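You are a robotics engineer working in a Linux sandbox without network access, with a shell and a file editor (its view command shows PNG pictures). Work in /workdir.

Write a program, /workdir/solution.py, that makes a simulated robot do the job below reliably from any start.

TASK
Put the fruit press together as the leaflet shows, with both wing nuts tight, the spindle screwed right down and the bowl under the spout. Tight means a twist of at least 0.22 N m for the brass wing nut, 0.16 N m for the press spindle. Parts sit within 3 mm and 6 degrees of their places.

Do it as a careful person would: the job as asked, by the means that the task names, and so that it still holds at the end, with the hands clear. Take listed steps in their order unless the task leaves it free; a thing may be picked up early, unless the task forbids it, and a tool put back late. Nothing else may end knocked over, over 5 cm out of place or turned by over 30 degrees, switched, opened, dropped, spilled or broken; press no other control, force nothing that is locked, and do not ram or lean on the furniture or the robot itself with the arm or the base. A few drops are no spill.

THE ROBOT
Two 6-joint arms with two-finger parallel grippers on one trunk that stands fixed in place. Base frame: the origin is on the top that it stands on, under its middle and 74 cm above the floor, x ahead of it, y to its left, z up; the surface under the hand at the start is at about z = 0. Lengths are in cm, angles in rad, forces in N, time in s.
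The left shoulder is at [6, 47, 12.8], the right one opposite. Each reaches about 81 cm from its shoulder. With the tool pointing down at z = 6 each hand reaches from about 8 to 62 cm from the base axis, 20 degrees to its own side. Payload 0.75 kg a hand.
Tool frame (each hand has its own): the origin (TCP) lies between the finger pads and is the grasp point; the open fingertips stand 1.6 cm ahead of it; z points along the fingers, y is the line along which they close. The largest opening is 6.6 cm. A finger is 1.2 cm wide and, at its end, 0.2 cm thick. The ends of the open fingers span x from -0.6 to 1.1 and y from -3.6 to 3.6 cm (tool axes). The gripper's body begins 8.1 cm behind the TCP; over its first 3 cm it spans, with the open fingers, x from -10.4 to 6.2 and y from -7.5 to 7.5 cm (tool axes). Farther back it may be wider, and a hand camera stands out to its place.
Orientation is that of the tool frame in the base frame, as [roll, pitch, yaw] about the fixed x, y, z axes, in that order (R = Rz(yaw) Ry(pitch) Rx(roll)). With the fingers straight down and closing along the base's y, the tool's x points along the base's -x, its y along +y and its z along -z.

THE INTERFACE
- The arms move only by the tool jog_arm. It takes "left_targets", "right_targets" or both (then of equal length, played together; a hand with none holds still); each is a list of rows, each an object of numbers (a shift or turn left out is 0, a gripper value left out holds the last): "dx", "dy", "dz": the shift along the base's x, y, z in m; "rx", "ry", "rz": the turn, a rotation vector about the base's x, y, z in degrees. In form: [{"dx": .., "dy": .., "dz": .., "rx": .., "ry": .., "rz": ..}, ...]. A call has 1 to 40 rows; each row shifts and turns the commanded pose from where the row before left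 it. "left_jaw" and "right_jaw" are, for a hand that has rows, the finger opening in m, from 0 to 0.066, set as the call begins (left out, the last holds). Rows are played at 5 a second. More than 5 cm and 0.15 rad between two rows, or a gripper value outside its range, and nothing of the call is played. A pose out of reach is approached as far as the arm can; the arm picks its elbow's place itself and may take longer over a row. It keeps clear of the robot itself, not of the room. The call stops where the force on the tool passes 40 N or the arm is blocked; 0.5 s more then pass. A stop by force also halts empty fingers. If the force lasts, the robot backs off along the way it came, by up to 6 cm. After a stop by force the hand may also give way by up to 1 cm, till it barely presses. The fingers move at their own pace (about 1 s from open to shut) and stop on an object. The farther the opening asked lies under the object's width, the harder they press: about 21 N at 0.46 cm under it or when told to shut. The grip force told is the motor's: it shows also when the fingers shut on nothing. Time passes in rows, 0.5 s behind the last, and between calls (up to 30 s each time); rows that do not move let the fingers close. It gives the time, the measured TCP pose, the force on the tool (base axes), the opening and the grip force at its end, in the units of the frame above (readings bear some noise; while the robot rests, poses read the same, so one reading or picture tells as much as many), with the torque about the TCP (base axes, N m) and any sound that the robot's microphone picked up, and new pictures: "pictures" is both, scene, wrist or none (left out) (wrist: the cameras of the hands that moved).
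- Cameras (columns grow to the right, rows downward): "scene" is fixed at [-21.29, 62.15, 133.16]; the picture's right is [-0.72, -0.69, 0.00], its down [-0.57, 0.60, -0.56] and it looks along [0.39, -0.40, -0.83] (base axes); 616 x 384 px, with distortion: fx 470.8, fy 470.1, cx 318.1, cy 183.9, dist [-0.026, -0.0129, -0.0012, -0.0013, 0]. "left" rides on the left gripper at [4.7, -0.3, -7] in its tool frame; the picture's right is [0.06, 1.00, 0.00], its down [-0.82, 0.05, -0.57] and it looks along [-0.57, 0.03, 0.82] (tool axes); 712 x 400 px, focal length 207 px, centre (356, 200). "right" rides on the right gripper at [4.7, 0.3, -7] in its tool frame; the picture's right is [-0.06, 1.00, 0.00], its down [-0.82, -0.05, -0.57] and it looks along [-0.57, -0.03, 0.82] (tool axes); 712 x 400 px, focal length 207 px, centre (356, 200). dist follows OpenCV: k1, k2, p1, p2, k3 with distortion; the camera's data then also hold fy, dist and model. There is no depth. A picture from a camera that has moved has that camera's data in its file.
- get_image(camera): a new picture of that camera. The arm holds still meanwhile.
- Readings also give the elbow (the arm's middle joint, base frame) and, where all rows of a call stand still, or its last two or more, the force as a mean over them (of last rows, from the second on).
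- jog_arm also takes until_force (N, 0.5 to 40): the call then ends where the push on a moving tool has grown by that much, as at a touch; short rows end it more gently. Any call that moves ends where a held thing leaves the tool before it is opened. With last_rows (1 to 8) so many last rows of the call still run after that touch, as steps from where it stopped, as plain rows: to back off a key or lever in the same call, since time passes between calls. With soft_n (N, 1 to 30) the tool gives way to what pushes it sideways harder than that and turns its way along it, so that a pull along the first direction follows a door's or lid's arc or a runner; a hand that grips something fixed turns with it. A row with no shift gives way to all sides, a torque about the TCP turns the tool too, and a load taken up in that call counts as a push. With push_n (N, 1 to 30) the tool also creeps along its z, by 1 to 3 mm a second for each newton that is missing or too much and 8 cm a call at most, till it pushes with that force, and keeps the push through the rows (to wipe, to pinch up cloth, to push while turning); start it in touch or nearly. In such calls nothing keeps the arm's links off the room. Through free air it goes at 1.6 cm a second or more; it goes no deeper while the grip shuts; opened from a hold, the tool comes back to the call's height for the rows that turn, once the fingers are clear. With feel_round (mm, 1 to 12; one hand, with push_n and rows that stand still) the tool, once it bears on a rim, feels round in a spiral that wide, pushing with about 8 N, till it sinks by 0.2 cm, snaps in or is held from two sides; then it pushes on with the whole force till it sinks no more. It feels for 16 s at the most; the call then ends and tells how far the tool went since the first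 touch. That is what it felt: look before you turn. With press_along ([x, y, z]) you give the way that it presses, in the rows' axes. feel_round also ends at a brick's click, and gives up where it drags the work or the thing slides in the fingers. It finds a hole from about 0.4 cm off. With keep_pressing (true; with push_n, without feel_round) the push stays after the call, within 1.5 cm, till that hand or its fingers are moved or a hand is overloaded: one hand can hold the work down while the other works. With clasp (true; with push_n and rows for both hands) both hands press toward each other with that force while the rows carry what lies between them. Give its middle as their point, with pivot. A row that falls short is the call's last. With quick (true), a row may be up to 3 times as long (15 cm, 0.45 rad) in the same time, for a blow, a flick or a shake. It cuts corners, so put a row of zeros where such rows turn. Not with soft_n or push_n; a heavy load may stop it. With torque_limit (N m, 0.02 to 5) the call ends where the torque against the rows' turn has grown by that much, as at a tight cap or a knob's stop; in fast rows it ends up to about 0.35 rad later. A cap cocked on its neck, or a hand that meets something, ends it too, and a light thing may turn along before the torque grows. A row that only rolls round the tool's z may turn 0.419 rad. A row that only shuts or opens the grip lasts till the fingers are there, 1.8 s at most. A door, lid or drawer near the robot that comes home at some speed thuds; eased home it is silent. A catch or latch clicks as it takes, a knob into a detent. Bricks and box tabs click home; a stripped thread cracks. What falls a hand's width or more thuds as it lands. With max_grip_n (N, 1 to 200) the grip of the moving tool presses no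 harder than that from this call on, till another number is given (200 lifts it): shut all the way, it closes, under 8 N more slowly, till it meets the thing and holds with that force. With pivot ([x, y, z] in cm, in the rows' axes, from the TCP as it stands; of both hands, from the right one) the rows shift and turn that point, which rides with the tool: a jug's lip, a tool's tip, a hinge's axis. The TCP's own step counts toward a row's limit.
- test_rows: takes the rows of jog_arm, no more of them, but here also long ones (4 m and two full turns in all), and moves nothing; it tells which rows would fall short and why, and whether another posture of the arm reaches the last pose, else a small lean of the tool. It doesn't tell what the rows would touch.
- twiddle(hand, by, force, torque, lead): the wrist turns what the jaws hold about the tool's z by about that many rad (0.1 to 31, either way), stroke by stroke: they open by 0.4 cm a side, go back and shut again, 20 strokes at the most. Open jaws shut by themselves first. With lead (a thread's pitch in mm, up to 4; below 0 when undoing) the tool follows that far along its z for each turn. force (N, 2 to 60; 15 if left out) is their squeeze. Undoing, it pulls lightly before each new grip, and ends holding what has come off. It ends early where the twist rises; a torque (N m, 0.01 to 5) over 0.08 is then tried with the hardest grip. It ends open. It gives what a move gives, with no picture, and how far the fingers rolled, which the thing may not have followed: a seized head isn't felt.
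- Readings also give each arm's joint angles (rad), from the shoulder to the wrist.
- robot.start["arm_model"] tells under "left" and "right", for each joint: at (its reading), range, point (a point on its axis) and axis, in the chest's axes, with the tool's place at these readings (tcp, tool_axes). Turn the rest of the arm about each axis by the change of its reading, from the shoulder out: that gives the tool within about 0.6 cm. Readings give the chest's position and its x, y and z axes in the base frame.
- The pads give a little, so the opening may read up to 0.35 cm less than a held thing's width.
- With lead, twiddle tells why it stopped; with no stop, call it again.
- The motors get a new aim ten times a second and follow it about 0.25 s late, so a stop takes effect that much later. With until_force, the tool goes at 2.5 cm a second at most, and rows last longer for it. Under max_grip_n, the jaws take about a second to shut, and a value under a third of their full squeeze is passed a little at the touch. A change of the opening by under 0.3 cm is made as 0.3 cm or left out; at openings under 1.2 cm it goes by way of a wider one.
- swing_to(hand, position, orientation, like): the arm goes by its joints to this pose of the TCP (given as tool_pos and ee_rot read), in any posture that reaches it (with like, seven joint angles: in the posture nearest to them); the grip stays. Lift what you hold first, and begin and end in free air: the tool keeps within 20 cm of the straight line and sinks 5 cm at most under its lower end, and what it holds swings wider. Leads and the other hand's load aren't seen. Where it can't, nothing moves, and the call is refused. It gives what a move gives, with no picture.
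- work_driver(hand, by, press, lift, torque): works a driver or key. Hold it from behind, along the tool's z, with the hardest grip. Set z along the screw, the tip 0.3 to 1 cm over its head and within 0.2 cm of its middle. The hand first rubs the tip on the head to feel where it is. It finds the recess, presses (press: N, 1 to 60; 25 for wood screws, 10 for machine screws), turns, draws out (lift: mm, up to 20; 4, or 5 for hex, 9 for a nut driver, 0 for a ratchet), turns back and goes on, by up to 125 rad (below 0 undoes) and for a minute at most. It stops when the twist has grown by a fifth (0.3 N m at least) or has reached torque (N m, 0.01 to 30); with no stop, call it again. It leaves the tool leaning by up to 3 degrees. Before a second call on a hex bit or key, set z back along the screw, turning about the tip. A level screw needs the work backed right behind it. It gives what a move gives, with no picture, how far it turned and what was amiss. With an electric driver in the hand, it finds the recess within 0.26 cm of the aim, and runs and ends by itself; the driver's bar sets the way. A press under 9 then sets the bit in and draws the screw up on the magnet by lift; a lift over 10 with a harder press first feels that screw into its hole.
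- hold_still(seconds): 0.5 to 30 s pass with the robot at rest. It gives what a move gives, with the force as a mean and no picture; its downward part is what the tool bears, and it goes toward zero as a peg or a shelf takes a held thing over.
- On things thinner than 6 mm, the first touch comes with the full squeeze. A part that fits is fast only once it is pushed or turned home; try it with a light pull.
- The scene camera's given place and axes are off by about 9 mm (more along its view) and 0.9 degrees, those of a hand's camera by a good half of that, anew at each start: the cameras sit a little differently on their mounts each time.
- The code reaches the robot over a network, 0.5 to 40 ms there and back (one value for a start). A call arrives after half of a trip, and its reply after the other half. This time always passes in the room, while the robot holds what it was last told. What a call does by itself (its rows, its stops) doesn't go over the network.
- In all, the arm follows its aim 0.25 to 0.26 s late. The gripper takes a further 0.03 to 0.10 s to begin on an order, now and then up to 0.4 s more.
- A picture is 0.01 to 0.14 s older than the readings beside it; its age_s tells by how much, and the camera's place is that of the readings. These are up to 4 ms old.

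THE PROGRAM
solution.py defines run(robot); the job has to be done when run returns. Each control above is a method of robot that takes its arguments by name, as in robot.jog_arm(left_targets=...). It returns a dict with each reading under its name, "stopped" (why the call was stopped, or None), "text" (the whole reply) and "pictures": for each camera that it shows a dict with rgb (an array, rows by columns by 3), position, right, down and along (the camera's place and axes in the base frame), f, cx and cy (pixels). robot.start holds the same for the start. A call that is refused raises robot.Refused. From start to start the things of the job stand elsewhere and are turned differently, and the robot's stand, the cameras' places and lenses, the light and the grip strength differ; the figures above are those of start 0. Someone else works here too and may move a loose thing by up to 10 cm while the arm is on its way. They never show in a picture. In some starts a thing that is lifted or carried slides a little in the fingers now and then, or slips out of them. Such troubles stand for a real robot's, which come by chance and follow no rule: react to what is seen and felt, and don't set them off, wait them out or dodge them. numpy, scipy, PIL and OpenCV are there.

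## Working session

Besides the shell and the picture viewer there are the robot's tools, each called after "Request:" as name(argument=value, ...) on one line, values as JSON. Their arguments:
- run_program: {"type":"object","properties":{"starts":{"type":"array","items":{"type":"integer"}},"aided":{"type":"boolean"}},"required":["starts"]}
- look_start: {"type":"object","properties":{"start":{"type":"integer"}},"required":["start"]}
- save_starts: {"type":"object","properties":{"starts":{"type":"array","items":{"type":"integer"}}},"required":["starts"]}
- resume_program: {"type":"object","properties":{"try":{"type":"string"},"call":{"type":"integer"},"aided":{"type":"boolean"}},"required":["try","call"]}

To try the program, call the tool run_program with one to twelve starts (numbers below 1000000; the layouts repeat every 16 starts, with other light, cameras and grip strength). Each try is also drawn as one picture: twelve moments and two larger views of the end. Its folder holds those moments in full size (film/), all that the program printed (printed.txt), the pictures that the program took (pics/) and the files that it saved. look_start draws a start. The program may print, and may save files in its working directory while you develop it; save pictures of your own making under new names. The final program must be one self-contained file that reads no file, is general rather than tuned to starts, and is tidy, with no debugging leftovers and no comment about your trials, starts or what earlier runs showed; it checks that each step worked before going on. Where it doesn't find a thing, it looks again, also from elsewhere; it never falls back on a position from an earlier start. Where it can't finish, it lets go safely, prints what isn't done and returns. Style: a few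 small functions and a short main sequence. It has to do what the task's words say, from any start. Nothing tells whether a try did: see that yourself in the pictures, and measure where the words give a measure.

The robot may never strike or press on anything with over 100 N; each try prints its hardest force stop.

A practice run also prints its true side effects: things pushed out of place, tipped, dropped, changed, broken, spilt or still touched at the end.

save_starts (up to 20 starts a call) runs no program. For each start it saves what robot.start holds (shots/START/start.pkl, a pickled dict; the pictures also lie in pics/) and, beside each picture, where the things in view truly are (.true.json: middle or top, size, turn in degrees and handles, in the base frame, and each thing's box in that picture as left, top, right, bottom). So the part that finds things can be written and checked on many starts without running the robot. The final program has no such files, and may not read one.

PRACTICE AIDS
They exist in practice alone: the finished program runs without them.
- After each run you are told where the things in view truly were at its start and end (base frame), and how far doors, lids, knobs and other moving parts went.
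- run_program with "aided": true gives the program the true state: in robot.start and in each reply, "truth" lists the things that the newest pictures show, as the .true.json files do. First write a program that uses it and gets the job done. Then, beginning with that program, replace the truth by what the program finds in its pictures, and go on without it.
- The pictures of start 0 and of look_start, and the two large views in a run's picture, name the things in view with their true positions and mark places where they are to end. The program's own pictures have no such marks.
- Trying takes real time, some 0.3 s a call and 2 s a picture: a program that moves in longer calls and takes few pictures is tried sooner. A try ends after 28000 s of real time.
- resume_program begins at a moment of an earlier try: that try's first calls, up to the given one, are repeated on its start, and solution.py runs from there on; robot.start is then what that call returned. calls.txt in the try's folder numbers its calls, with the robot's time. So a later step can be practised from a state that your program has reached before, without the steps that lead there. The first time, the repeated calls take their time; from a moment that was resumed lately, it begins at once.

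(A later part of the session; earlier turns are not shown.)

Request:
run_program(starts=[48,49,50,51,52,53,55,56,60,61,62,63], aided=true)

```text
start 48: the program ran to its end; ended at 2629 s after 1317 calls; force stops 0; side effects: none; picture: runs/042_start48/film.png
truly, at the start (base frame, cm): press stave middle [31.3, 21.2, 4.6], turned -63.0 degrees; press stave middle [33.2, 17.6, 4.6], turned -63.0 degrees; press stave middle [35.0, 14.1, 4.6], turned -63.0 degrees; press stave middle [36.9, 10.5, 4.6], turned -63.0 degrees; press stave middle [37.2, 24.2, 4.6], turned -63.0 degrees; press stave middle [39.0, 20.7, 4.6], turned -63.0 degrees; press stave middle [40.9, 17.1, 4.6], turned -63.0 degrees; press stave middle [42.7, 13.6, 4.6], turned -63.0 degrees; press hoop middle [64.4, 37.8, 0.9], turned 166.0 degrees; drain grid middle [21.8, 38.9, 0.8], turned -126.0 degrees; pressing plate middle [40.3, -36.2, 1.9], turned -7.0 degrees; packing block middle [29.8, -67.9, 1.2], turned -42.0 degrees; cross beam middle [51.3, -39.0, 1.1], turned -88.0 degrees; cider bowl middle [24.7, -40.1, 1.7], turned -91.0 degrees; brass wing nut middle [24.0, -54.7, 1.1], turned -91.0 degrees; brass wing nut middle [32.0, -55.8, 1.1], turned 142.0 degrees
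truly, at the end (base frame, cm): press stave middle [34.8, -7.4, 10.4], turned 158.0 degrees; press stave middle [38.4, -16.2, 10.4], turned 67.0 degrees; press stave middle [47.2, -12.6, 10.4], turned -23.0 degrees; press stave middle [47.3, -7.3, 10.4], turned 22.0 degrees; press stave middle [38.4, -3.7, 10.4], turned -68.0 degrees; press stave middle [34.7, -12.6, 10.4], turned -158.0 degrees; press stave middle [43.5, -3.7, 10.4], turned -112.0 degrees; press hoop middle [41.1, -10.0, 13.9], turned 112.0 degrees; drain grid middle [41.0, -10.0, 7.2], turned -90.0 degrees; pressing plate middle [40.9, -10.0, 9.9], turned -4.0 degrees; packing block middle [41.0, -10.0, 13.0], turned 0.0 degrees; cross beam middle [41.0, -9.9, 17.6], turned -90.0 degrees; cider bowl middle [28.3, -10.0, 3.1], turned 0.0 degrees; brass wing nut middle [41.0, -21.8, 18.9], turned 152.0 degrees; brass wing nut middle [41.0, 1.8, 19.0], turned -132.0 degrees; press spindle middle [41.0, -9.9, 17.9], turned 62.0 degrees
done

start 49: the program ran to its end; ended at 2110 s after 1073 calls; force stops 0; side effects: none; picture: runs/042_start49/film.png
truly, at the start (base frame, cm): press stave middle [42.4, 32.4, 4.6], turned -105.0 degrees; press stave middle [41.4, 28.5, 4.6], turned -105.0 degrees; press stave middle [40.3, 24.7, 4.6], turned -105.0 degrees; press stave middle [39.3, 20.8, 4.6], turned -105.0 degrees; press stave middle [48.7, 30.7, 4.6], turned -105.0 degrees; press stave middle [47.7, 26.9, 4.6], turned -105.0 degrees; press stave middle [46.7, 23.0, 4.6], turned -105.0 degrees; press stave middle [45.7, 19.1, 4.6], turned -105.0 degrees; press hoop middle [47.1, 50.9, 0.9], turned -51.0 degrees; drain grid middle [18.1, 26.7, 0.8], turned -98.0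 degrees; pressing plate middle [32.1, -23.4, 1.9], turned -95.0 degrees; packing block middle [18.3, -36.0, 1.2], turned 93.0 degrees; cross beam middle [46.8, -31.1, 1.1], turned -88.0 degrees; cider bowl middle [12.2, -13.3, 1.7], turned 104.0 degrees; brass wing nut middle [24.4, -41.3, 1.1], turned 131.0 degrees; brass wing nut middle [30.7, -56.7, 1.1], turned 124.0 degrees
truly, at the end (base frame, cm): press stave middle [29.7, 2.6, 10.4], turned 158.0 degrees; press stave middle [33.4, -6.3, 10.4], turned -112.0 degrees; press stave middle [42.3, 2.6, 10.4], turned -157.0 degrees; press stave middle [33.4, 6.3, 10.4], turned -67.0 degrees; press stave middle [29.7, -2.6, 10.4], turned -157.0 degrees; press stave middle [38.6, -6.3, 10.4], turned -68.0 degrees; press stave middle [42.3, -2.6, 10.4], turned -23.0 degrees; press hoop middle [36.1, 0.1, 13.9], turned -22.0 degrees; drain grid middle [36.1, 0.0, 7.2], turned -90.0 degrees; pressing plate middle [36.0, 0.2, 9.9], turned -64.0 degrees; packing block middle [36.0, 0.0, 13.0], turned -90.0 degrees; cross beam middle [36.0, 0.1, 17.6], turned 90.0 degrees; cider bowl middle [23.3, -0.1, 3.1], turned -153.0 degrees; brass wing nut middle [36.0, -11.8, 19.0], turned 116.0 degrees; press spindle middle [36.0, 0.1, 17.9], turned 71.0 degrees; screw holder middle [36.5, -46.5, 1.5], turned -90.0 degrees
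done

start 50: the program ran to its end; ended at 2198 s after 1129 calls; force stops 0; side effects: none; picture: runs/042_start50/film.png
truly, at the start (base frame, cm): press stave middle [36.8, 38.8, 4.6], turned -110.0 degrees; press stave middle [35.4, 35.1, 4.6], turned -110.0 degrees; press stave middle [34.1, 31.3, 4.6], turned -110.0 degrees; press stave middle [32.7, 27.5, 4.6], turned -110.0 degrees; press stave middle [43.0, 36.6, 4.6], turned -110.0 degrees; press stave middle [41.7, 32.8, 4.6], turned -110.0 degrees; press stave middle [40.3, 29.1, 4.6], turned -110.0 degrees; press stave middle [38.9, 25.3, 4.6], turned -110.0 degrees; press hoop middle [51.0, 56.9, 0.9], turned 123.0 degrees; drain grid middle [19.1, 28.5, 0.8], turned 27.0 degrees; pressing plate middle [58.0, 6.1, 1.9], turned -151.0 degrees; packing block middle [9.5, -30.6, 1.2], turned 104.0 degrees; cross beam middle [46.8, -29.1, 1.1], turned -94.0 degrees; cider bowl middle [28.6, -22.6, 1.7], turned 17.0 degrees; brass wing nut middle [16.7, -34.9, 1.1], turned -137.0 degrees; brass wing nut middle [30.5, -49.2, 1.1], turned -40.0 degrees
truly, at the end (base frame, cm): press stave middle [38.6, 11.3, 10.4], turned -112.0 degrees; press stave middle [42.2, 7.6, 10.4], turned -157.0 degrees; press stave middle [38.6, -1.3, 10.4], turned -68.0 degrees; press stave middle [42.2, 2.4, 10.4], turned 157.0 degrees; press stave middle [29.8, 7.6, 10.4], turned 157.0 degrees; press stave middle [29.7, 2.4, 10.4], turned -157.0 degrees; press stave middle [33.4, -1.2, 10.4], turned -112.0 degrees; press stave middle [33.4, 11.2, 10.4], turned -68.0 degrees; press hoop middle [35.9, 5.0, 13.9], turned 112.0 degrees; pressing plate middle [36.0, 4.9, 9.9], turned -136.0 degrees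; packing block middle [36.1, 5.1, 13.0], turned -90.0 degrees; cross beam middle [36.0, 4.9, 17.6], turned -90.0 degrees; cider bowl middle [23.3, 5.1, 3.1], turned 13.0 degrees; brass wing nut middle [36.0, 16.8, 18.9], turned -164.0 degrees; press spindle middle [36.0, 4.9, 17.9], turned 106.0 degrees; screw holder middle [39.3, -45.2, 1.5], turned -93.0 degrees
done

start 51: the program ran to its end; ended at 2374 s after 1255 calls; force stops 0; side effects: none; picture: runs/042_start51/film.png
truly, at the start (base frame, cm): press stave middle [42.9, 42.6, 4.6], turned -99.0 degrees; press stave middle [42.3, 38.6, 4.6], turned -99.0 degrees; press stave middle [41.7, 34.7, 4.6], turned -99.0 degrees; press stave middle [41.0, 30.7, 4.6], turned -99.0 degrees; press stave middle [49.5, 41.5, 4.6], turned -99.0 degrees; press stave middle [48.8, 37.5, 4.6], turned -99.0 degrees; press stave middle [48.2, 33.6, 4.6], turned -99.0 degrees; press stave middle [47.5, 29.7, 4.6], turned -99.0 degrees; press hoop middle [58.6, 59.9, 0.9], turned 134.0 degrees; drain grid middle [22.7, 41.4, 0.8], turned 126.0 degrees; pressing plate middle [39.8, -13.4, 1.9], turned 19.0 degrees; packing block middle [21.5, -20.4, 1.2], turned 4.0 degrees; cross beam middle [51.7, -25.7, 1.1], turned -90.0 degrees; cider bowl middle [23.4, -11.4, 1.7], turned -138.0 degrees; brass wing nut middle [31.6, -32.4, 1.1], turned -25.0 degrees; brass wing nut middle [18.7, -34.2, 1.1], turned 20.0 degrees
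truly, at the end (base frame, cm): press stave middle [34.7, 12.5, 10.4], turned 158.0 degrees; press stave middle [38.4, 3.8, 10.4], turned -113.0 degrees; press stave middle [43.5, 3.7, 10.4], turned -68.0 degrees; press stave middle [47.2, 7.4, 10.4], turned 158.0 degrees; press stave middle [43.6, 16.3, 10.4], turned -112.0 degrees; press stave middle [38.4, 16.3, 10.4], turned -67.0 degrees; press stave middle [34.7, 7.4, 10.4], turned 22.0 degrees; press hoop middle [40.9, 10.0, 13.9], turned 157.0 degrees; drain grid middle [41.1, 9.9, 7.2], turned 90.0 degrees; pressing plate middle [41.0, 10.0, 9.9], turned 17.0 degrees; packing block middle [41.0, 10.0, 13.0], turned 90.0 degrees; cross beam middle [40.9, 10.1, 17.6], turned -90.0 degrees; cider bowl middle [28.3, 10.0, 3.1], turned -126.0 degrees; brass wing nut middle [41.0, -1.8, 19.0], turned 29.0 degrees; brass wing nut middle [41.0, 21.8, 18.9], turned 16.0 degrees; press spindle middle [40.9, 10.1, 17.9], turned 135.0 degrees
done

start 52: the program ran to its end; ended at 1058 s after 574 calls; force stops 0; side effects: press hoop is still touched; picture: runs/042_start52/film.png
truly, at the start (base frame, cm): press stave middle [45.9, 31.1, 4.6], turned -83.0 degrees; press stave middle [46.4, 27.1, 4.6], turned -83.0 degrees; press stave middle [46.9, 23.2, 4.6], turned -83.0 degrees; press stave middle [47.3, 19.2, 4.6], turned -83.0 degrees; press stave middle [52.5, 31.9, 4.6], turned -83.0 degrees; press stave middle [52.9, 27.9, 4.6], turned -83.0 degrees; press stave middle [53.4, 23.9, 4.6], turned -83.0 degrees; press stave middle [53.9, 20.0, 4.6], turned -83.0 degrees; press hoop middle [51.1, 47.8, 0.9], turned -171.0 degrees; drain grid middle [30.2, 25.6, 0.8], turned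 -137.0 degrees; pressing plate middle [35.8, -27.1, 1.9], turned 166.0 degrees; packing block middle [16.7, -13.3, 1.2], turned 50.0 degrees; cross beam middle [50.8, -33.4, 1.1], turned -94.0 degrees; cider bowl middle [19.8, -29.4, 1.7], turned 9.0 degrees; brass wing nut middle [29.6, -39.6, 1.1], turned -76.0 degrees; brass wing nut middle [34.2, -41.4, 1.1], turned 91.0 degrees
truly, at the end (base frame, cm): press stave middle [38.4, 6.3, 10.4], turned -67.0 degrees; press stave middle [34.7, 2.7, 10.4], turned 157.0 degrees; press stave middle [38.4, -6.2, 10.4], turned -112.0 degrees; press stave middle [47.2, -2.6, 10.4], turned 157.0 degrees; press stave middle [43.7, -6.3, 10.4], turned -68.0 degrees; press stave middle [34.7, -2.6, 10.4], turned -157.0 degrees; press stave middle [47.3, 2.5, 10.4], turned -157.0 degrees; press stave middle [43.6, 6.3, 10.4], turned -113.0 degrees; press hoop middle [13.5, 34.8, 5.8], turned 8.0 degrees; drain grid middle [41.0, 0.0, 7.2], turned 90.0 degrees; pressing plate middle [41.1, 0.0, 9.9], turned 172.0 degrees; packing block middle [41.1, 0.0, 13.0], turned 0.0 degrees; cross beam middle [50.8, -33.4, 1.1], turned -94.0 degrees; cider bowl middle [19.8, -29.4, 1.7], turned 9.0 degrees; brass wing nut middle [29.6, -39.6, 1.1], turned -76.0 degrees; brass wing nut middle [34.2, -41.4, 1.1], turned 91.0 degrees
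FAIL 575 hoop Mishap('the hoop is lost')

start 53: the program ran to its end; ended at 2441 s after 1297 calls; force stops 0; side effects: none; picture: runs/042_start53/film.png
truly, at the start (base frame, cm): press stave middle [36.2, 33.6, 4.6], turned -74.0 degrees; press stave middle [37.3, 29.7, 4.6], turned -74.0 degrees; press stave middle [38.4, 25.9, 4.6], turned -74.0 degrees; press stave middle [39.5, 22.0, 4.6], turned -74.0 degrees; press stave middle [42.5, 35.4, 4.6], turned -74.0 degrees; press stave middle [43.6, 31.5, 4.6], turned -74.0 degrees; press stave middle [44.7, 27.7, 4.6], turned -74.0 degrees; press stave middle [45.8, 23.9, 4.6], turned -74.0 degrees; press hoop middle [63.0, 48.1, 0.9], turned 108.0 degrees; drain grid middle [37.9, 51.2, 0.8], turned 55.0 degrees; pressing plate middle [36.0, -28.5, 1.9], turned -137.0 degrees; packing block middle [16.4, -17.6, 1.2], turned -66.0 degrees; cross beam middle [49.6, -36.7, 1.1], turned 81.0 degrees; cider bowl middle [7.5, -21.4, 1.7], turned 150.0 degrees; brass wing nut middle [20.8, -32.1, 1.1], turned -69.0 degrees; brass wing nut middle [24.2, -54.0, 1.1], turned 11.0 degrees
truly, at the end (base frame, cm): press stave middle [38.4, -6.3, 10.4], turned -112.0 degrees; press stave middle [38.4, 6.2, 10.4], turned -67.0 degrees; press stave middle [34.7, 2.6, 10.4], turned 158.0 degrees; press stave middle [47.2, 2.6, 10.4], turned -158.0 degrees; press stave middle [43.7, -6.3, 10.4], turned -67.0 degrees; press stave middle [34.7, -2.6, 10.4], turned -157.0 degrees; press stave middle [47.3, -2.6, 10.4], turned 157.0 degrees; press stave middle [43.5, 6.3, 10.4], turned -113.0 degrees; press hoop middle [40.9, -0.1, 13.9], turned 67.0 degrees; drain grid middle [40.8, 0.0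, 7.2], turned -90.0 degrees; pressing plate middle [41.1, 0.0, 9.9], turned -136.0 degrees; packing block middle [40.9, -0.1, 13.0], turned -90.0 degrees; cross beam middle [40.9, 0.0, 17.6], turned 90.0 degrees; cider bowl middle [28.2, 0.0, 3.1], turned -29.0 degrees; brass wing nut middle [41.0, -11.8, 18.9], turned -21.0 degrees; brass wing nut middle [41.0, 11.8, 18.9], turned -109.0 degrees
done

start 55: the program ran to its end; ended at 2096 s after 1037 calls; force stops 0; side effects: none; picture: runs/042_start55/film.png
truly, at the start (base frame, cm): press stave middle [40.6, 46.7, 4.6], turned -96.0 degrees; press stave middle [40.2, 42.7, 4.6], turned -96.0 degrees; press stave middle [39.8, 38.8, 4.6], turned -96.0 degrees; press stave middle [39.3, 34.8, 4.6], turned -96.0 degrees; press stave middle [47.2, 46.0, 4.6], turned -96.0 degrees; press stave middle [46.8, 42.0, 4.6], turned -96.0 degrees; press stave middle [46.3, 38.1, 4.6], turned -96.0 degrees; press stave middle [45.9, 34.1, 4.6], turned -96.0 degrees; press hoop middle [14.2, 26.0, 0.9], turned 179.0 degrees; drain grid middle [21.5, 54.9, 0.8], turned -42.0 degrees; pressing plate middle [42.3, -16.1, 1.9], turned -95.0 degrees; packing block middle [24.6, -50.1, 1.2], turned -135.0 degrees; cross beam middle [51.8, -23.1, 1.1], turned -90.0 degrees; cider bowl middle [30.0, -16.8, 1.7], turned -110.0 degrees; brass wing nut middle [42.0, -26.7, 1.1], turned 76.0 degrees; brass wing nut middle [27.9, -37.8, 1.1], turned 128.0 degrees
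truly, at the end (base frame, cm): press stave middle [34.6, 7.4, 10.4], turned -158.0 degrees; press stave middle [38.3, 16.3, 10.4], turned -67.0 degrees; press stave middle [38.4, 3.7, 10.4], turned -112.0 degrees; press stave middle [47.3, 12.6, 10.4], turned -157.0 degrees; press stave middle [43.5, 16.3, 10.4], turned -112.0 degrees; press stave middle [34.7, 12.6, 10.4], turned 158.0 degrees; press stave middle [43.5, 3.8, 10.4], turned 112.0 degrees; press stave middle [47.3, 7.4, 10.4], turned 158.0 degrees; press hoop middle [41.0, 10.0, 13.9], turned -158.0 degrees; drain grid middle [41.1, 10.1, 7.2], turned 90.0 degrees; pressing plate middle [41.0, 10.0, 9.9], turned -80.0 degrees; packing block middle [41.1, 9.9, 13.0], turned 180.0 degrees; cross beam middle [41.0, 10.1, 17.6], turned -90.0 degrees; cider bowl middle [30.0, -16.8, 1.7], turned -110.0 degrees; brass wing nut middle [41.0, 21.8, 18.9], turned 14.0 degrees; brass wing nut middle [41.0, -1.8, 19.0], turned -154.0 degrees
FAIL 1038 spindle Mishap('the spindle could not be put in its place')

start 56: the program ran to its end; ended at 2587 s after 1352 calls; force stops 0; side effects: none; picture: runs/042_start56/film.png
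truly, at the start (base frame, cm): press stave middle [37.8, 20.9, 4.6], turned -87.0 degrees; press stave middle [38.0, 16.9, 4.6], turned -87.0 degrees; press stave middle [38.2, 12.9, 4.6], turned -87.0 degrees; press stave middle [38.4, 8.9, 4.6], turned -87.0 degrees; press stave middle [44.4, 21.2, 4.6], turned -87.0 degrees; press stave middle [44.6, 17.2, 4.6], turned -87.0 degrees; press stave middle [44.8, 13.2, 4.6], turned -87.0 degrees; press stave middle [45.0, 9.2, 4.6], turned -87.0 degrees; press hoop middle [55.0, 36.4, 0.9], turned -22.0 degrees; drain grid middle [19.3, 26.4, 0.8], turned -139.0 degrees; pressing plate middle [16.8, -27.7, 1.9], turned 45.0 degrees; packing block middle [32.2, -69.8, 1.2], turned 92.0 degrees; cross beam middle [50.7, -39.5, 1.1], turned -85.0 degrees; cider bowl middle [28.6, -44.0, 1.7], turned 179.0 degrees; brass wing nut middle [34.7, -53.6, 1.1], turned -133.0 degrees; brass wing nut middle [51.9, -67.4, 1.1], turned 87.0 degrees
truly, at the end (base frame, cm): press stave middle [38.3, -16.3, 10.4], turned 67.0 degrees; press stave middle [38.4, -3.8, 10.4], turned 113.0 degrees; press stave middle [34.7, -12.6, 10.4], turned -157.0 degrees; press stave middle [47.2, -7.4, 10.4], turned -158.0 degrees; press stave middle [34.7, -7.4, 10.4], turned 157.0 degrees; press stave middle [47.2, -12.6, 10.4], turned 158.0 degrees; press stave middle [43.6, -16.3, 10.4], turned 112.0 degrees; press stave middle [43.6, -3.8, 10.4], turned -113.0 degrees; press hoop middle [40.8, -10.0, 13.9], turned -22.0 degrees; pressing plate middle [40.9, -10.0, 9.9], turned 46.0 degrees; packing block middle [40.9, -9.9, 13.0], turned 90.0 degrees; cross beam middle [41.0, -10.0, 17.6], turned -90.0 degrees; cider bowl middle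 [28.3, -10.0, 3.1], turned -151.0 degrees; brass wing nut middle [41.0, 1.8, 19.0], turned -132.0 degrees; brass wing nut middle [41.0, -21.8, 18.9], turned -31.0 degrees; press spindle middle [41.0, -10.0, 17.9], turned 60.0 degrees
done

start 60: the program ran to its end; ended at 2506 s after 1332 calls; force stops 0; side effects: none; picture: runs/042_start60/film.png
truly, at the start (base frame, cm): press stave middle [33.1, 32.3, 4.6], turned -86.0 degrees; press stave middle [33.4, 28.4, 4.6], turned -86.0 degrees; press stave middle [33.7, 24.4, 4.6], turned -86.0 degrees; press stave middle [33.9, 20.4, 4.6], turned -86.0 degrees; press stave middle [39.7, 32.8, 4.6], turned -86.0 degrees; press stave middle [40.0, 28.8, 4.6], turned -86.0 degrees; press stave middle [40.2, 24.8, 4.6], turned -86.0 degrees; press stave middle [40.5, 20.8, 4.6], turned -86.0 degrees; press hoop middle [57.3, 35.6, 0.9], turned -93.0 degrees; drain grid middle [34.0, 44.0, 0.8], turned 103.0 degrees; pressing plate middle [39.4, -27.9, 1.9], turned -86.0 degrees; packing block middle [21.3, -22.9, 1.2], turned -167.0 degrees; cross beam middle [50.4, -32.1, 1.1], turned -87.0 degrees; cider bowl middle [13.5, -27.4, 1.7], turned 105.0 degrees; brass wing nut middle [25.0, -34.3, 1.1], turned 95.0 degrees; brass wing nut middle [22.3, -44.8, 1.1], turned 25.0 degrees
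truly, at the end (base frame, cm): press stave middle [47.3, 2.5, 10.4], turned -157.0 degrees; press stave middle [38.4, -6.4, 10.4], turned 67.0 degrees; press stave middle [34.7, -2.6, 10.4], turned -157.0 degrees; press stave middle [43.6, 6.2, 10.4], turned -112.0 degrees; press stave middle [43.6, -6.2, 10.4], turned -68.0 degrees; press stave middle [38.4, 6.3, 10.4], turned -67.0 degrees; press stave middle [34.8, 2.6, 10.4], turned 158.0 degrees; press stave middle [47.2, -2.7, 10.4], turned 157.0 degrees; press hoop middle [40.9, 0.1, 13.9], turned 158.0 degrees; drain grid middle [41.1, 0.2, 7.2], turned 90.0 degrees; pressing plate middle [41.0, 0.0, 9.9], turned -91.0 degrees; packing block middle [41.0, 0.0, 13.0], turned 180.0 degrees; cross beam middle [41.0, 0.0, 17.6], turned 90.0 degrees; cider bowl middle [28.3, 0.0, 3.1], turned 152.0 degrees; brass wing nut middle [41.0, -11.8, 19.0], turned 163.0 degrees; brass wing nut middle [41.0, 11.8, 18.9], turned 76.0 degrees
done

start 61: the program ran to its end; ended at 2237 s after 1100 calls; force stops 0; side effects: none; picture: runs/042_start61/film.png
truly, at the start (base frame, cm): press stave middle [42.1, 40.6, 4.6], turned -119.0 degrees; press stave middle [40.1, 37.1, 4.6], turned -119.0 degrees; press stave middle [38.1, 33.6, 4.6], turned -119.0 degrees; press stave middle [36.2, 30.1, 4.6], turned -119.0 degrees; press stave middle [47.8, 37.4, 4.6], turned -119.0 degrees; press stave middle [45.9, 33.9, 4.6], turned -119.0 degrees; press stave middle [43.9, 30.4, 4.6], turned -119.0 degrees; press stave middle [41.9, 26.9, 4.6], turned -119.0 degrees; press hoop middle [47.6, 56.7, 0.9], turned 171.0 degrees; drain grid middle [25.0, 58.7, 0.8], turned 137.0 degrees; pressing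 plate middle [54.5, 10.4, 1.9], turned 13.0 degrees; packing block middle [10.8, -23.3, 1.2], turned 42.0 degrees; cross beam middle [39.7, -24.5, 1.1], turned -87.0 degrees; cider bowl middle [7.6, -8.6, 1.7], turned -169.0 degrees; brass wing nut middle [17.8, -27.7, 1.1], turned -72.0 degrees; brass wing nut middle [21.0, -51.7, 1.1], turned -162.0 degrees
truly, at the end (base frame, cm): press stave middle [33.6, -1.3, 10.4], turned 112.0 degrees; press stave middle [28.4, 11.3, 10.4], turned -67.0 degrees; press stave middle [24.7, 7.6, 10.4], turned 158.0 degrees; press stave middle [24.7, 2.3, 10.4], turned -157.0 degrees; press stave middle [28.3, -1.3, 10.4], turned -113.0 degrees; press stave middle [33.6, 11.3, 10.4], turned -113.0 degrees; press stave middle [37.3, 2.4, 10.4], turned 157.0 degrees; press hoop middle [31.0, 4.9, 13.9], turned 157.0 degrees; drain grid middle [31.0, 5.1, 7.2], turned 90.0 degrees; pressing plate middle [31.0, 5.1, 9.9], turned 13.0 degrees; packing block middle [30.9, 5.1, 13.0], turned 0.0 degrees; cross beam middle [31.0, 4.9, 17.6], turned 90.0 degrees; cider bowl middle [18.2, 4.8, 3.1], turned -46.0 degrees; brass wing nut middle [31.0, -6.8, 18.9], turned -36.0 degrees; brass wing nut middle [31.0, 16.8, 18.9], turned -163.0 degrees; press spindle middle [31.0, 4.9, 17.9], turned 120.0 degrees
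done

start 62: the program ran to its end; ended at 2182 s after 1107 calls; force stops 0; side effects: none; picture: runs/042_start62/film.png
truly, at the start (base frame, cm): press stave middle [52.3, 44.5, 4.6], turned -115.0 degrees; press stave middle [50.6, 40.9, 4.6], turned -115.0 degrees; press stave middle [48.9, 37.3, 4.6], turned -115.0 degrees; press stave middle [47.2, 33.6, 4.6], turned -115.0 degrees; press stave middle [58.3, 41.8, 4.6], turned -115.0 degrees; press stave middle [56.6, 38.1, 4.6], turned -115.0 degrees; press stave middle [54.9, 34.5, 4.6], turned -115.0 degrees; press stave middle [53.2, 30.9, 4.6], turned -115.0 degrees; press hoop middle [52.7, 61.3, 0.9], turned 63.0 degrees; drain grid middle [16.3, 28.8, 0.8], turned 175.0 degrees; pressing plate middle [61.1, 15.0, 1.9], turned -32.0 degrees; packing block middle [14.5, -33.5, 1.2], turned 30.0 degrees; cross beam middle [48.4, -26.4, 1.1], turned -93.0 degrees; cider bowl middle [14.9, -12.4, 1.7], turned -90.0 degrees; brass wing nut middle [25.6, -19.4, 1.1], turned -1.0 degrees; brass wing nut middle [39.2, -52.2, 1.1], turned -155.0 degrees
truly, at the end (base frame, cm): press stave middle [47.3, 12.6, 10.4], turned -157.0 degrees; press stave middle [38.4, 3.7, 10.4], turned -113.0 degrees; press stave middle [34.7, 12.5, 10.4], turned 158.0 degrees; press stave middle [34.7, 7.3, 10.4], turned -157.0 degrees; press stave middle [38.5, 16.3, 10.4], turned -67.0 degrees; press stave middle [43.6, 3.7, 10.4], turned 113.0 degrees; press stave middle [47.3, 7.4, 10.4], turned 158.0 degrees; press hoop middle [41.0, 9.9, 13.9], turned 68.0 degrees; drain grid middle [41.1, 9.9, 7.2], turned -90.0 degrees; pressing plate middle [41.0, 9.9, 9.9], turned -17.0 degrees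; packing block middle [41.2, 10.1, 13.0], turned 0.0 degrees; cross beam middle [41.0, 10.0, 17.6], turned -90.0 degrees; cider bowl middle [28.4, 10.0, 3.1], turned 3.0 degrees; brass wing nut middle [41.0, -1.8, 19.0], turned 30.0 degrees; press spindle middle [41.0, 10.0, 17.9], turned 103.0 degrees; screw holder middle [40.7, -37.9, 1.5], turned -93.0 degrees
done

start 63: the program ran to its end; ended at 1521 s after 798 calls; force stops 0; side effects: none; picture: runs/042_start63/film.png
truly, at the start (base frame, cm): press stave middle [53.7, 35.1, 4.6], turned -129.0 degrees; press stave middle [51.2, 31.9, 4.6], turned -129.0 degrees; press stave middle [48.7, 28.8, 4.6], turned -129.0 degrees; press stave middle [46.2, 25.7, 4.6], turned -129.0 degrees; press stave middle [58.9, 30.9, 4.6], turned -129.0 degrees; press stave middle [56.4, 27.8, 4.6], turned -129.0 degrees; press stave middle [53.9, 24.7, 4.6], turned -129.0 degrees; press stave middle [51.4, 21.6, 4.6], turned -129.0 degrees; press hoop middle [50.6, 51.8, 0.9], turned 139.0 degrees; drain grid middle [24.0, 38.5, 0.8], turned 90.0 degrees; pressing plate middle [39.2, -20.5, 1.9], turned -96.0 degrees; packing block middle [28.1, -51.6, 1.2], turned 47.0 degrees; cross beam middle [45.0, -44.8, 1.1], turned -98.0 degrees; cider bowl middle [25.5, -16.1, 1.7], turned -129.0 degrees; brass wing nut middle [3.3, -25.0, 1.1], turned 4.0 degrees; brass wing nut middle [19.8, -38.2, 1.1], turned 122.0 degrees
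truly, at the end (base frame, cm): press stave middle [33.4, 11.2, 10.4], turned -67.0 degrees; press stave middle [29.7, 7.5, 10.4], turned 157.0 degrees; press stave middle [38.7, 11.3, 10.4], turned -113.0 degrees; press stave middle [33.4, -1.3, 10.4], turned -112.0 degrees; press stave middle [29.7, 2.4, 10.4], turned -158.0 degrees; press stave middle [42.2, 7.6, 10.4], turned -158.0 degrees; press stave middle [38.7, -1.3, 10.4], turned 113.0 degrees; press stave middle [42.3, 2.4, 10.4], turned 157.0 degrees; press hoop middle [35.9, 5.0, 13.9], turned 157.0 degrees; pressing plate middle [36.0, 5.1, 9.9], turned -96.0 degrees; packing block middle [36.1, 5.0, 13.0], turned -91.0 degrees; cross beam middle [36.1, 5.1, 17.6], turned -90.0 degrees; cider bowl middle [25.5, -16.1, 1.7], turned -129.0 degrees; brass wing nut middle [36.0, -6.8, 19.0], turned 9.0 degrees; brass wing nut middle [19.8, -38.2, 1.1], turned 122.0 degrees; press spindle middle [34.9, -33.9, 1.1], turned 105.0 degrees
FAIL 799 nut Mishap('the nut could not be put in its place')
```

```bash
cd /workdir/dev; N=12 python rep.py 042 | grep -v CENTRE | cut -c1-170
```

```text
042_start48 grl8 R8(2) plR8(2) blR8 stl8 R16w R32 l0 R0 l8 R8 L32 l0 R8 l8 R8 l24 l8 R8 L32 hol8 R8 R8 beR8 nuR24 s17 R24 s14 spR26 s13 boR24(3)
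   349 stave SLID [0.39 0.41 0.42 0.35 0.34 0.39 0.29 0.23 0.32 0.32 0.2 0.42 0.24] [ 0.1 -0. 6.3 0. 1.8 -1.5] hang -3.5 t1
   351 stave SLID [0.19 0.17 0.15 0.28 0.15 0.28 0.18 0.06 0.28 0.21 0.03 0.19 0.05] [-5.4 -0.2 7.2 0.3 -9.3 1.3] hang -3.4 t2
   421 stave MISHAP stopped in row 5 (right hand): the held thing left the tool T [16.4 6.3 2.2] y-170 t90 f0.0
   433 stave RELOCATE stave [15.16 6.64 2.2 ] t89 T [16.4 6.3 2.2] y-170 t90 f0.0
   511 stave SLID [0.53 0.47 0.68 0.47] [-0.4 0.1 12. -0.2 -0.5 0.2] hang -5.2 t0
   561 hoop MISHAP stopped in row 26 (right hand): the held thing left the tool T [30.5 3.2 4.5] y101 t28 f-0.2
   573 hoop REFIT hoop 1 0.09 -0.51 [ 0.2 -0. -1. 0.2 0.1 -0.8] T [30.5 3.2 4.5] y101 t28 f-0.2
   573 hoop REFIT hoop 16 0.11 -0.44 [ 2.2 3.3 0. 29.4 -27.8 -1.7] T [30.5 3.2 4.5] y101 t28 f-0.2
   573 hoop RELOCATE hoop [29.41 3.44 4.27] t23 T [30.5 3.2 4.5] y101 t28 f-0.2
042_start49 grL8 plR8 blR24 stL32w L16 l0 R0 L0 L8 L24 L8(2) L8 hoL8 beR8(2) nuR8(2) s15 R40(2) s14 spR9 s13 boL24(2)
042_start50 grL8 plL24(2) blR48 R48 stL16w L24(2) L16(2) L0 L8 L8 L8 L0 hoL8 L7 ber8 L24 nuR8 R16(2) s14 r8 L8 s14 spR6(2) s12 boR24(3)
   96 block MISHAP stopped in row 9 (right hand): the held thing left the tool T [ 9.7 -29.6 1.2] y101 t0 f0.0
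   100 block RELOCATE block [ 9.07 -29.54 1.21] t0 T [ 9.7 -29.6 1.2] y101 t0 f0.0
   110 block SLID [0.17 0.16 0.39 0.13 0.08 0.13 0.15 0.02 0.1 0.04 0.21 0.26 0.22] [ 0.3 0.1 11.6 -0.2 4.7 -0.1] hang -2.4 t0
   202 stave SLID [0.44 0.66 0.67 0.61] [ 0.4 -0. 7.5 0.1 0.7 -0.4] hang -4.7 t1
   262 stave SLID [0.55 0.62 0.62 0.55] [ 0.1 -0. 6.9 -0.1 1.1 -0.5] hang -4.5 t0
   315 stave SLID [0.48 0.66 0.66 0.59] [ 0.3 -0. 7.1 0.1 1.9 -0.3] hang -4.5 t0
   370 hoop MISHAP stopped in row 18 (left hand): the held thing left the tool T [49.6 27.2 2.1] y116 t9 f-0.5
   376 hoop RELOCATE hoop [48.99 27.42 1.93] t9 T [49.6 27.2 2.1] y116 t9 f-0.5
   460 nut MISHAP the nut is not where it was T [ 24.8 -43.2 1.1] y-37 t0 f0.0
   462 nut RELOCATE nut [ 24.1 -43.13 1.04] t0 T [ 24.8 -43.2 1.1] y-37 t0 f0.0
   917 spindle SLID [0.48 0.68 0.51 0.61] [-0.4 -0. 0.3 0.3 -6.3 0.1] 
042_start51 grL16 L8 L8 L8 L8 plR40(3) blL32 stL16w(2) L24(3) L0 L8 L8 L8 L8 L8 hoL8 ber8 L8 nuR24(10) s15 r8 L8 s14 spR27(4) s13 boL24
   30 grid MISHAP stopped in row 13 (left hand): the held thing left the tool T [24.8 34.4 0.8] y71 t0 f0.0
   36 grid RELOCATE grid [24.35 34.77 0.78] t0 T [24.8 34.4 0.8] y71 t0 f0.0
   48 grid MISHAP stopped in row 6 (left hand): the held thing left the tool T [29.1 29.6 0.8] y77 t0 f0.0
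   54 grid RELOCATE grid [28.66 30.1 0.78] t0 T [29.1 29.6 0.8] y77 t0 f0.0
   58 grid MISHAP the grid is not where it was T [29.3 34.8 0.8] y78 t0 f0.0
   62 grid RELOCATE grid [28.85 35.31 0.78] t0 T [29.3 34.8 0.8] y78 t0 f0.0
   73 grid MISHAP stopped in row 8 (left hand): the held thing left the tool T [31.6 30.5 0.8] y81 t0 f0.0
   79 grid RELOCATE grid [31.16 30.99 0.78] t0 T [31.6 30.5 0.8] y81 t0 f0.0
   536 nut SLID [0.27 0.3 0.31 0.31 0.55 0.26 0.22 0.55 0.32 0.3 0.54 0.26 0.28] [ -1.6 -0.4 0.9 -1.2 1.4 -15.5] hang -1.2 t1
042_start52 grL16(2) plR16(2) blR24 stL16 L32w(11) l8 R24 L24 L16 L32 L8(9) L8 hoL8 L8
   504 hoop MISHAP stopped in row 8 (left hand): the held thing left the tool T [50.6 45.8 0.9] y176 t0 f0.0
   510 hoop RELOCATE hoop [50.31 46.29 0.85] t0 T [50.6 45.8 0.9] y176 t0 f0.0
   524 hoop MISHAP stopped in row 31 (left hand): the held thing left the tool T [26.9 29.1 8.2] y83 t76 f-2.8
   535 hoop REFIT hoop 1 0.05 -0.17 [ 1.7 -3. -0.4 -1.9 1.6 -4.4] T [13.4 34.9 5.9] y7 t142 f-1.3
   535 hoop REFIT hoop 16 0.09 -0.2 [ 4.2 2.1 0. 27.8 -28.6 -1.3] T [13.4 34.9 5.9] y7 t142 f-1.3
   574 hoop RELOCATE hoop LOST T [13.5 34.8 5.8] y8 t142 f-1.3
042_start53 grL16(4) plR16(3) blR24(2) stL32w L16(9) L24 l8 R24 L16(3) L8(3) L8 L32 hoL8 beR32(2) nuR8(6) s14 r16 L8 s14 spR5 s15 boR16
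   593 nut SLID [0.31 0.55 0.55 0.49] [ 0.2 -0.1 0.3 0.1 -0. -6.5] hang -0.7 t1
   640 nut SLID [0.29 0.33 0.26 0.35 0.43 0.27 0.2 0.45 0.28 0.18 0.45 0.46 0.18] [-0.5 0. -0.2 0.2 1.4 -8.3] hang -0.8 t0
042_start55 grL8 plR40(2) blr16 L0 stL16w L24 L0(2) L8 L8 L8(2) L8 L8 hoL8 ber0 r0 L8 nuR24(2) s17 r8 L8 s14 spR48 R48 R48 R48 R48 R48 R48 R47 R48 R48 R47 R48 R48 R48
   413 beam MISHAP stopped in row 8 (right hand): the held thing left the tool T [ 51.6 -23.3 1.1] y-90 t0 f0.0
   419 beam RELOCATE beam [ 52.16 -22.34 1.11] t0 T [ 51.6 -23.3 1.1] y-90 t0 f0.0
   670 nut MISHAP fork stuck [ 8.6 -10.1 9.8 -21.4 -25.8 147.6] [-1.9 -5.9 -8.8]
   673 nut MISHAP fork stuck [ 11.6 -7. 14.1 21.4 26.8 -158.3] [ 2.8 0.3 -10.2]
   931 spindle MISHAP the spindle is not where it was 
   935 spindle REFIT spindle 1 0.6 0.5 [ 0.5 -3.2 0. 0.1 1.1 -0. ] 
   935 spindle RELOCATE spindle [ 42.72 -35.2 3.6 ] t2 
   937 spindle MISHAP the spindle is not where it was 
   941 spindle REFIT spindle 1 0.6 0.53 [ 0.2 0.5 -0. -0. -0. 0. ] 
   941 spindle RELOCATE spindle [ 42.74 -35.15 3.6 ] t2 
042_start56 grl8 R8(2) plR8(3) blR8 stl8w R16w R48 l24 R24(2) l8 R0 L32(3) l8 R8 l8 R8 l8 R8 l8 R8(3) hol8 R8(2) beR8(2) nuR24 s15 R8 s14 spR6 s13 boR16
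   206 stave MISHAP the fingers missed the stave T [38.4 8.9 4.6] y-87 t0 f0.6
   216 stave REFIT stave 1 0.73 0.42 [-0.6 1.1 0.3 -0.1 -0.3 0.3] T [38.4 8.9 4.6] y-87 t0 f0.6
   216 stave RELOCATE stave [38.06 8.78 4.63] t0 T [38.4 8.9 4.6] y-87 t0 f0.6
042_start60 grL16(3) plR16(3) blR16(2) stL16(2) L24 L32w(4) l8 R24 R24 L8(11) L8(2) L16 L32 L32(2) hoL8 beR24(2) nuR8 s14 r8 L8 s14 spR19(3) s15 boR16
   286 stave MISHAP stopped in row 9 (right hand): the held thing left the tool T [16.2 0.4 4. ] y-165 t0 f0.0
   298 stave RELOCATE stave [16.34 0.19 4. ] t0 T [16.2 0.4 4. ] y-165 t0 f0.0
   434 stave SLID [0.44 0.58 0.54 0.48] [ 0.1 -0. 8.6 0.2 0.2 0.1] hang -4.6 t1
   501 stave MISHAP no free way T [33.5 28.5 7.8] y-85 t0 f3.7
   1096 spindle SLID [0.35 0.58 0.26 0.52] [ -0.2 -0.3 0.9 0. 1.2 -10.5] 
042_start61 grL8 plL16(3) L8(2) blR16 stL16w(4) L16 L0 L8 L8 L8 L8 L8 hoL8 beR24 nuR0 s14 r24 L32 s14 spR28 s13 boL24 R16 R16(2)
   84 plate MISHAP not in place
   93 plate REFIT plate 1 0.68 0.79 [-0.2 0.1 0.2 -0. 0.6 1. ] T [31.1 5.2 9.9] y18 t0 f8.0
   93 plate RELOCATE plate [31.52 5.5 9.92] t0 T [31.1 5.2 9.9] y18 t0 f8.0
   171 stave SLID [0.37 0.6 0.6 0.53] [-0.1 -0.1 9.6 -0.5 0.4 -0.1] hang -5.0 t1
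   1029 bowl MISHAP the fingers missed the bowl T [ 7.6 -8.6 1.7] y-169 t0 f0.0
   1036 bowl RELOCATE bowl [ 8.06 -8.48 1.66] t0 T [ 7.6 -8.6 1.7] y-169 t0 f0.0
   1051 bowl MISHAP no free way T [ 7.7 -8.7 1.9] y-170 t1 f0.2
042_start62 grL8 plL24 blr32 L0 stL16w(3) L24 L0 L8 L8 L8(2) L8 L8 hoL8 ber8 L8(2) nuR24(2) s15 r24 L0(2) s14 spR4 s12 boL24
042_start63 grL8 plR24 blR24(2) stL24w(2) L32(5) L16 L8 L0(2) L8(2) L8 L8(4) hoL8 beR32(4) nuR8 R8 s15 r8 r8 r32 r32 r8 r8 r32 r32 r8 r8 r32 r32 r8 r8
   502 nut MISHAP the nut is not where it was T [ 1.6 -16.6 1.1] y6 t0 f0.0
   506 nut RELOCATE nut [ 2.33 -16.83 1.04] t0 T [ 1.6 -16.6 1.1] y6 t0 f0.0
   620 nut MISHAP fork stuck [ 7.4 -9.8 14.4 1.3 3.1 151. ] [-10. -14.8 -9.4]
   623 nut MISHAP fork stuck [ 15.3 -4.6 15.7 -3.8 -4.1 -162.4] [ -8.2 -15.8 -12.8]
   731 nut MISHAP the arm fell short T [ 19.8 -38.2 1.1] y122 t0 f0.0
   733 nut RELOCATE nut [ 20.37 -38.42 1.04] t0 T [ 19.8 -38.2 1.1] y122 t0 f0.0
   736 nut MISHAP the arm fell short T [ 19.8 -38.2 1.1] y122 t0 f0.0
   738 nut RELOCATE nut [ 20.35 -38.42 1.04] t0 T [ 19.8 -38.2 1.1] y122 t0 f0.0
   741 nut MISHAP the arm fell short T [ 19.8 -38.2 1.1] y122 t0 f0.0
   743 nut RELOCATE nut [ 20.39 -38.42 1.04] t0 T [ 19.8 -38.2 1.1] y122 t0 f0.0
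   746 nut MISHAP the arm fell short T [ 19.8 -38.2 1.1] y122 t0 f0.0
```

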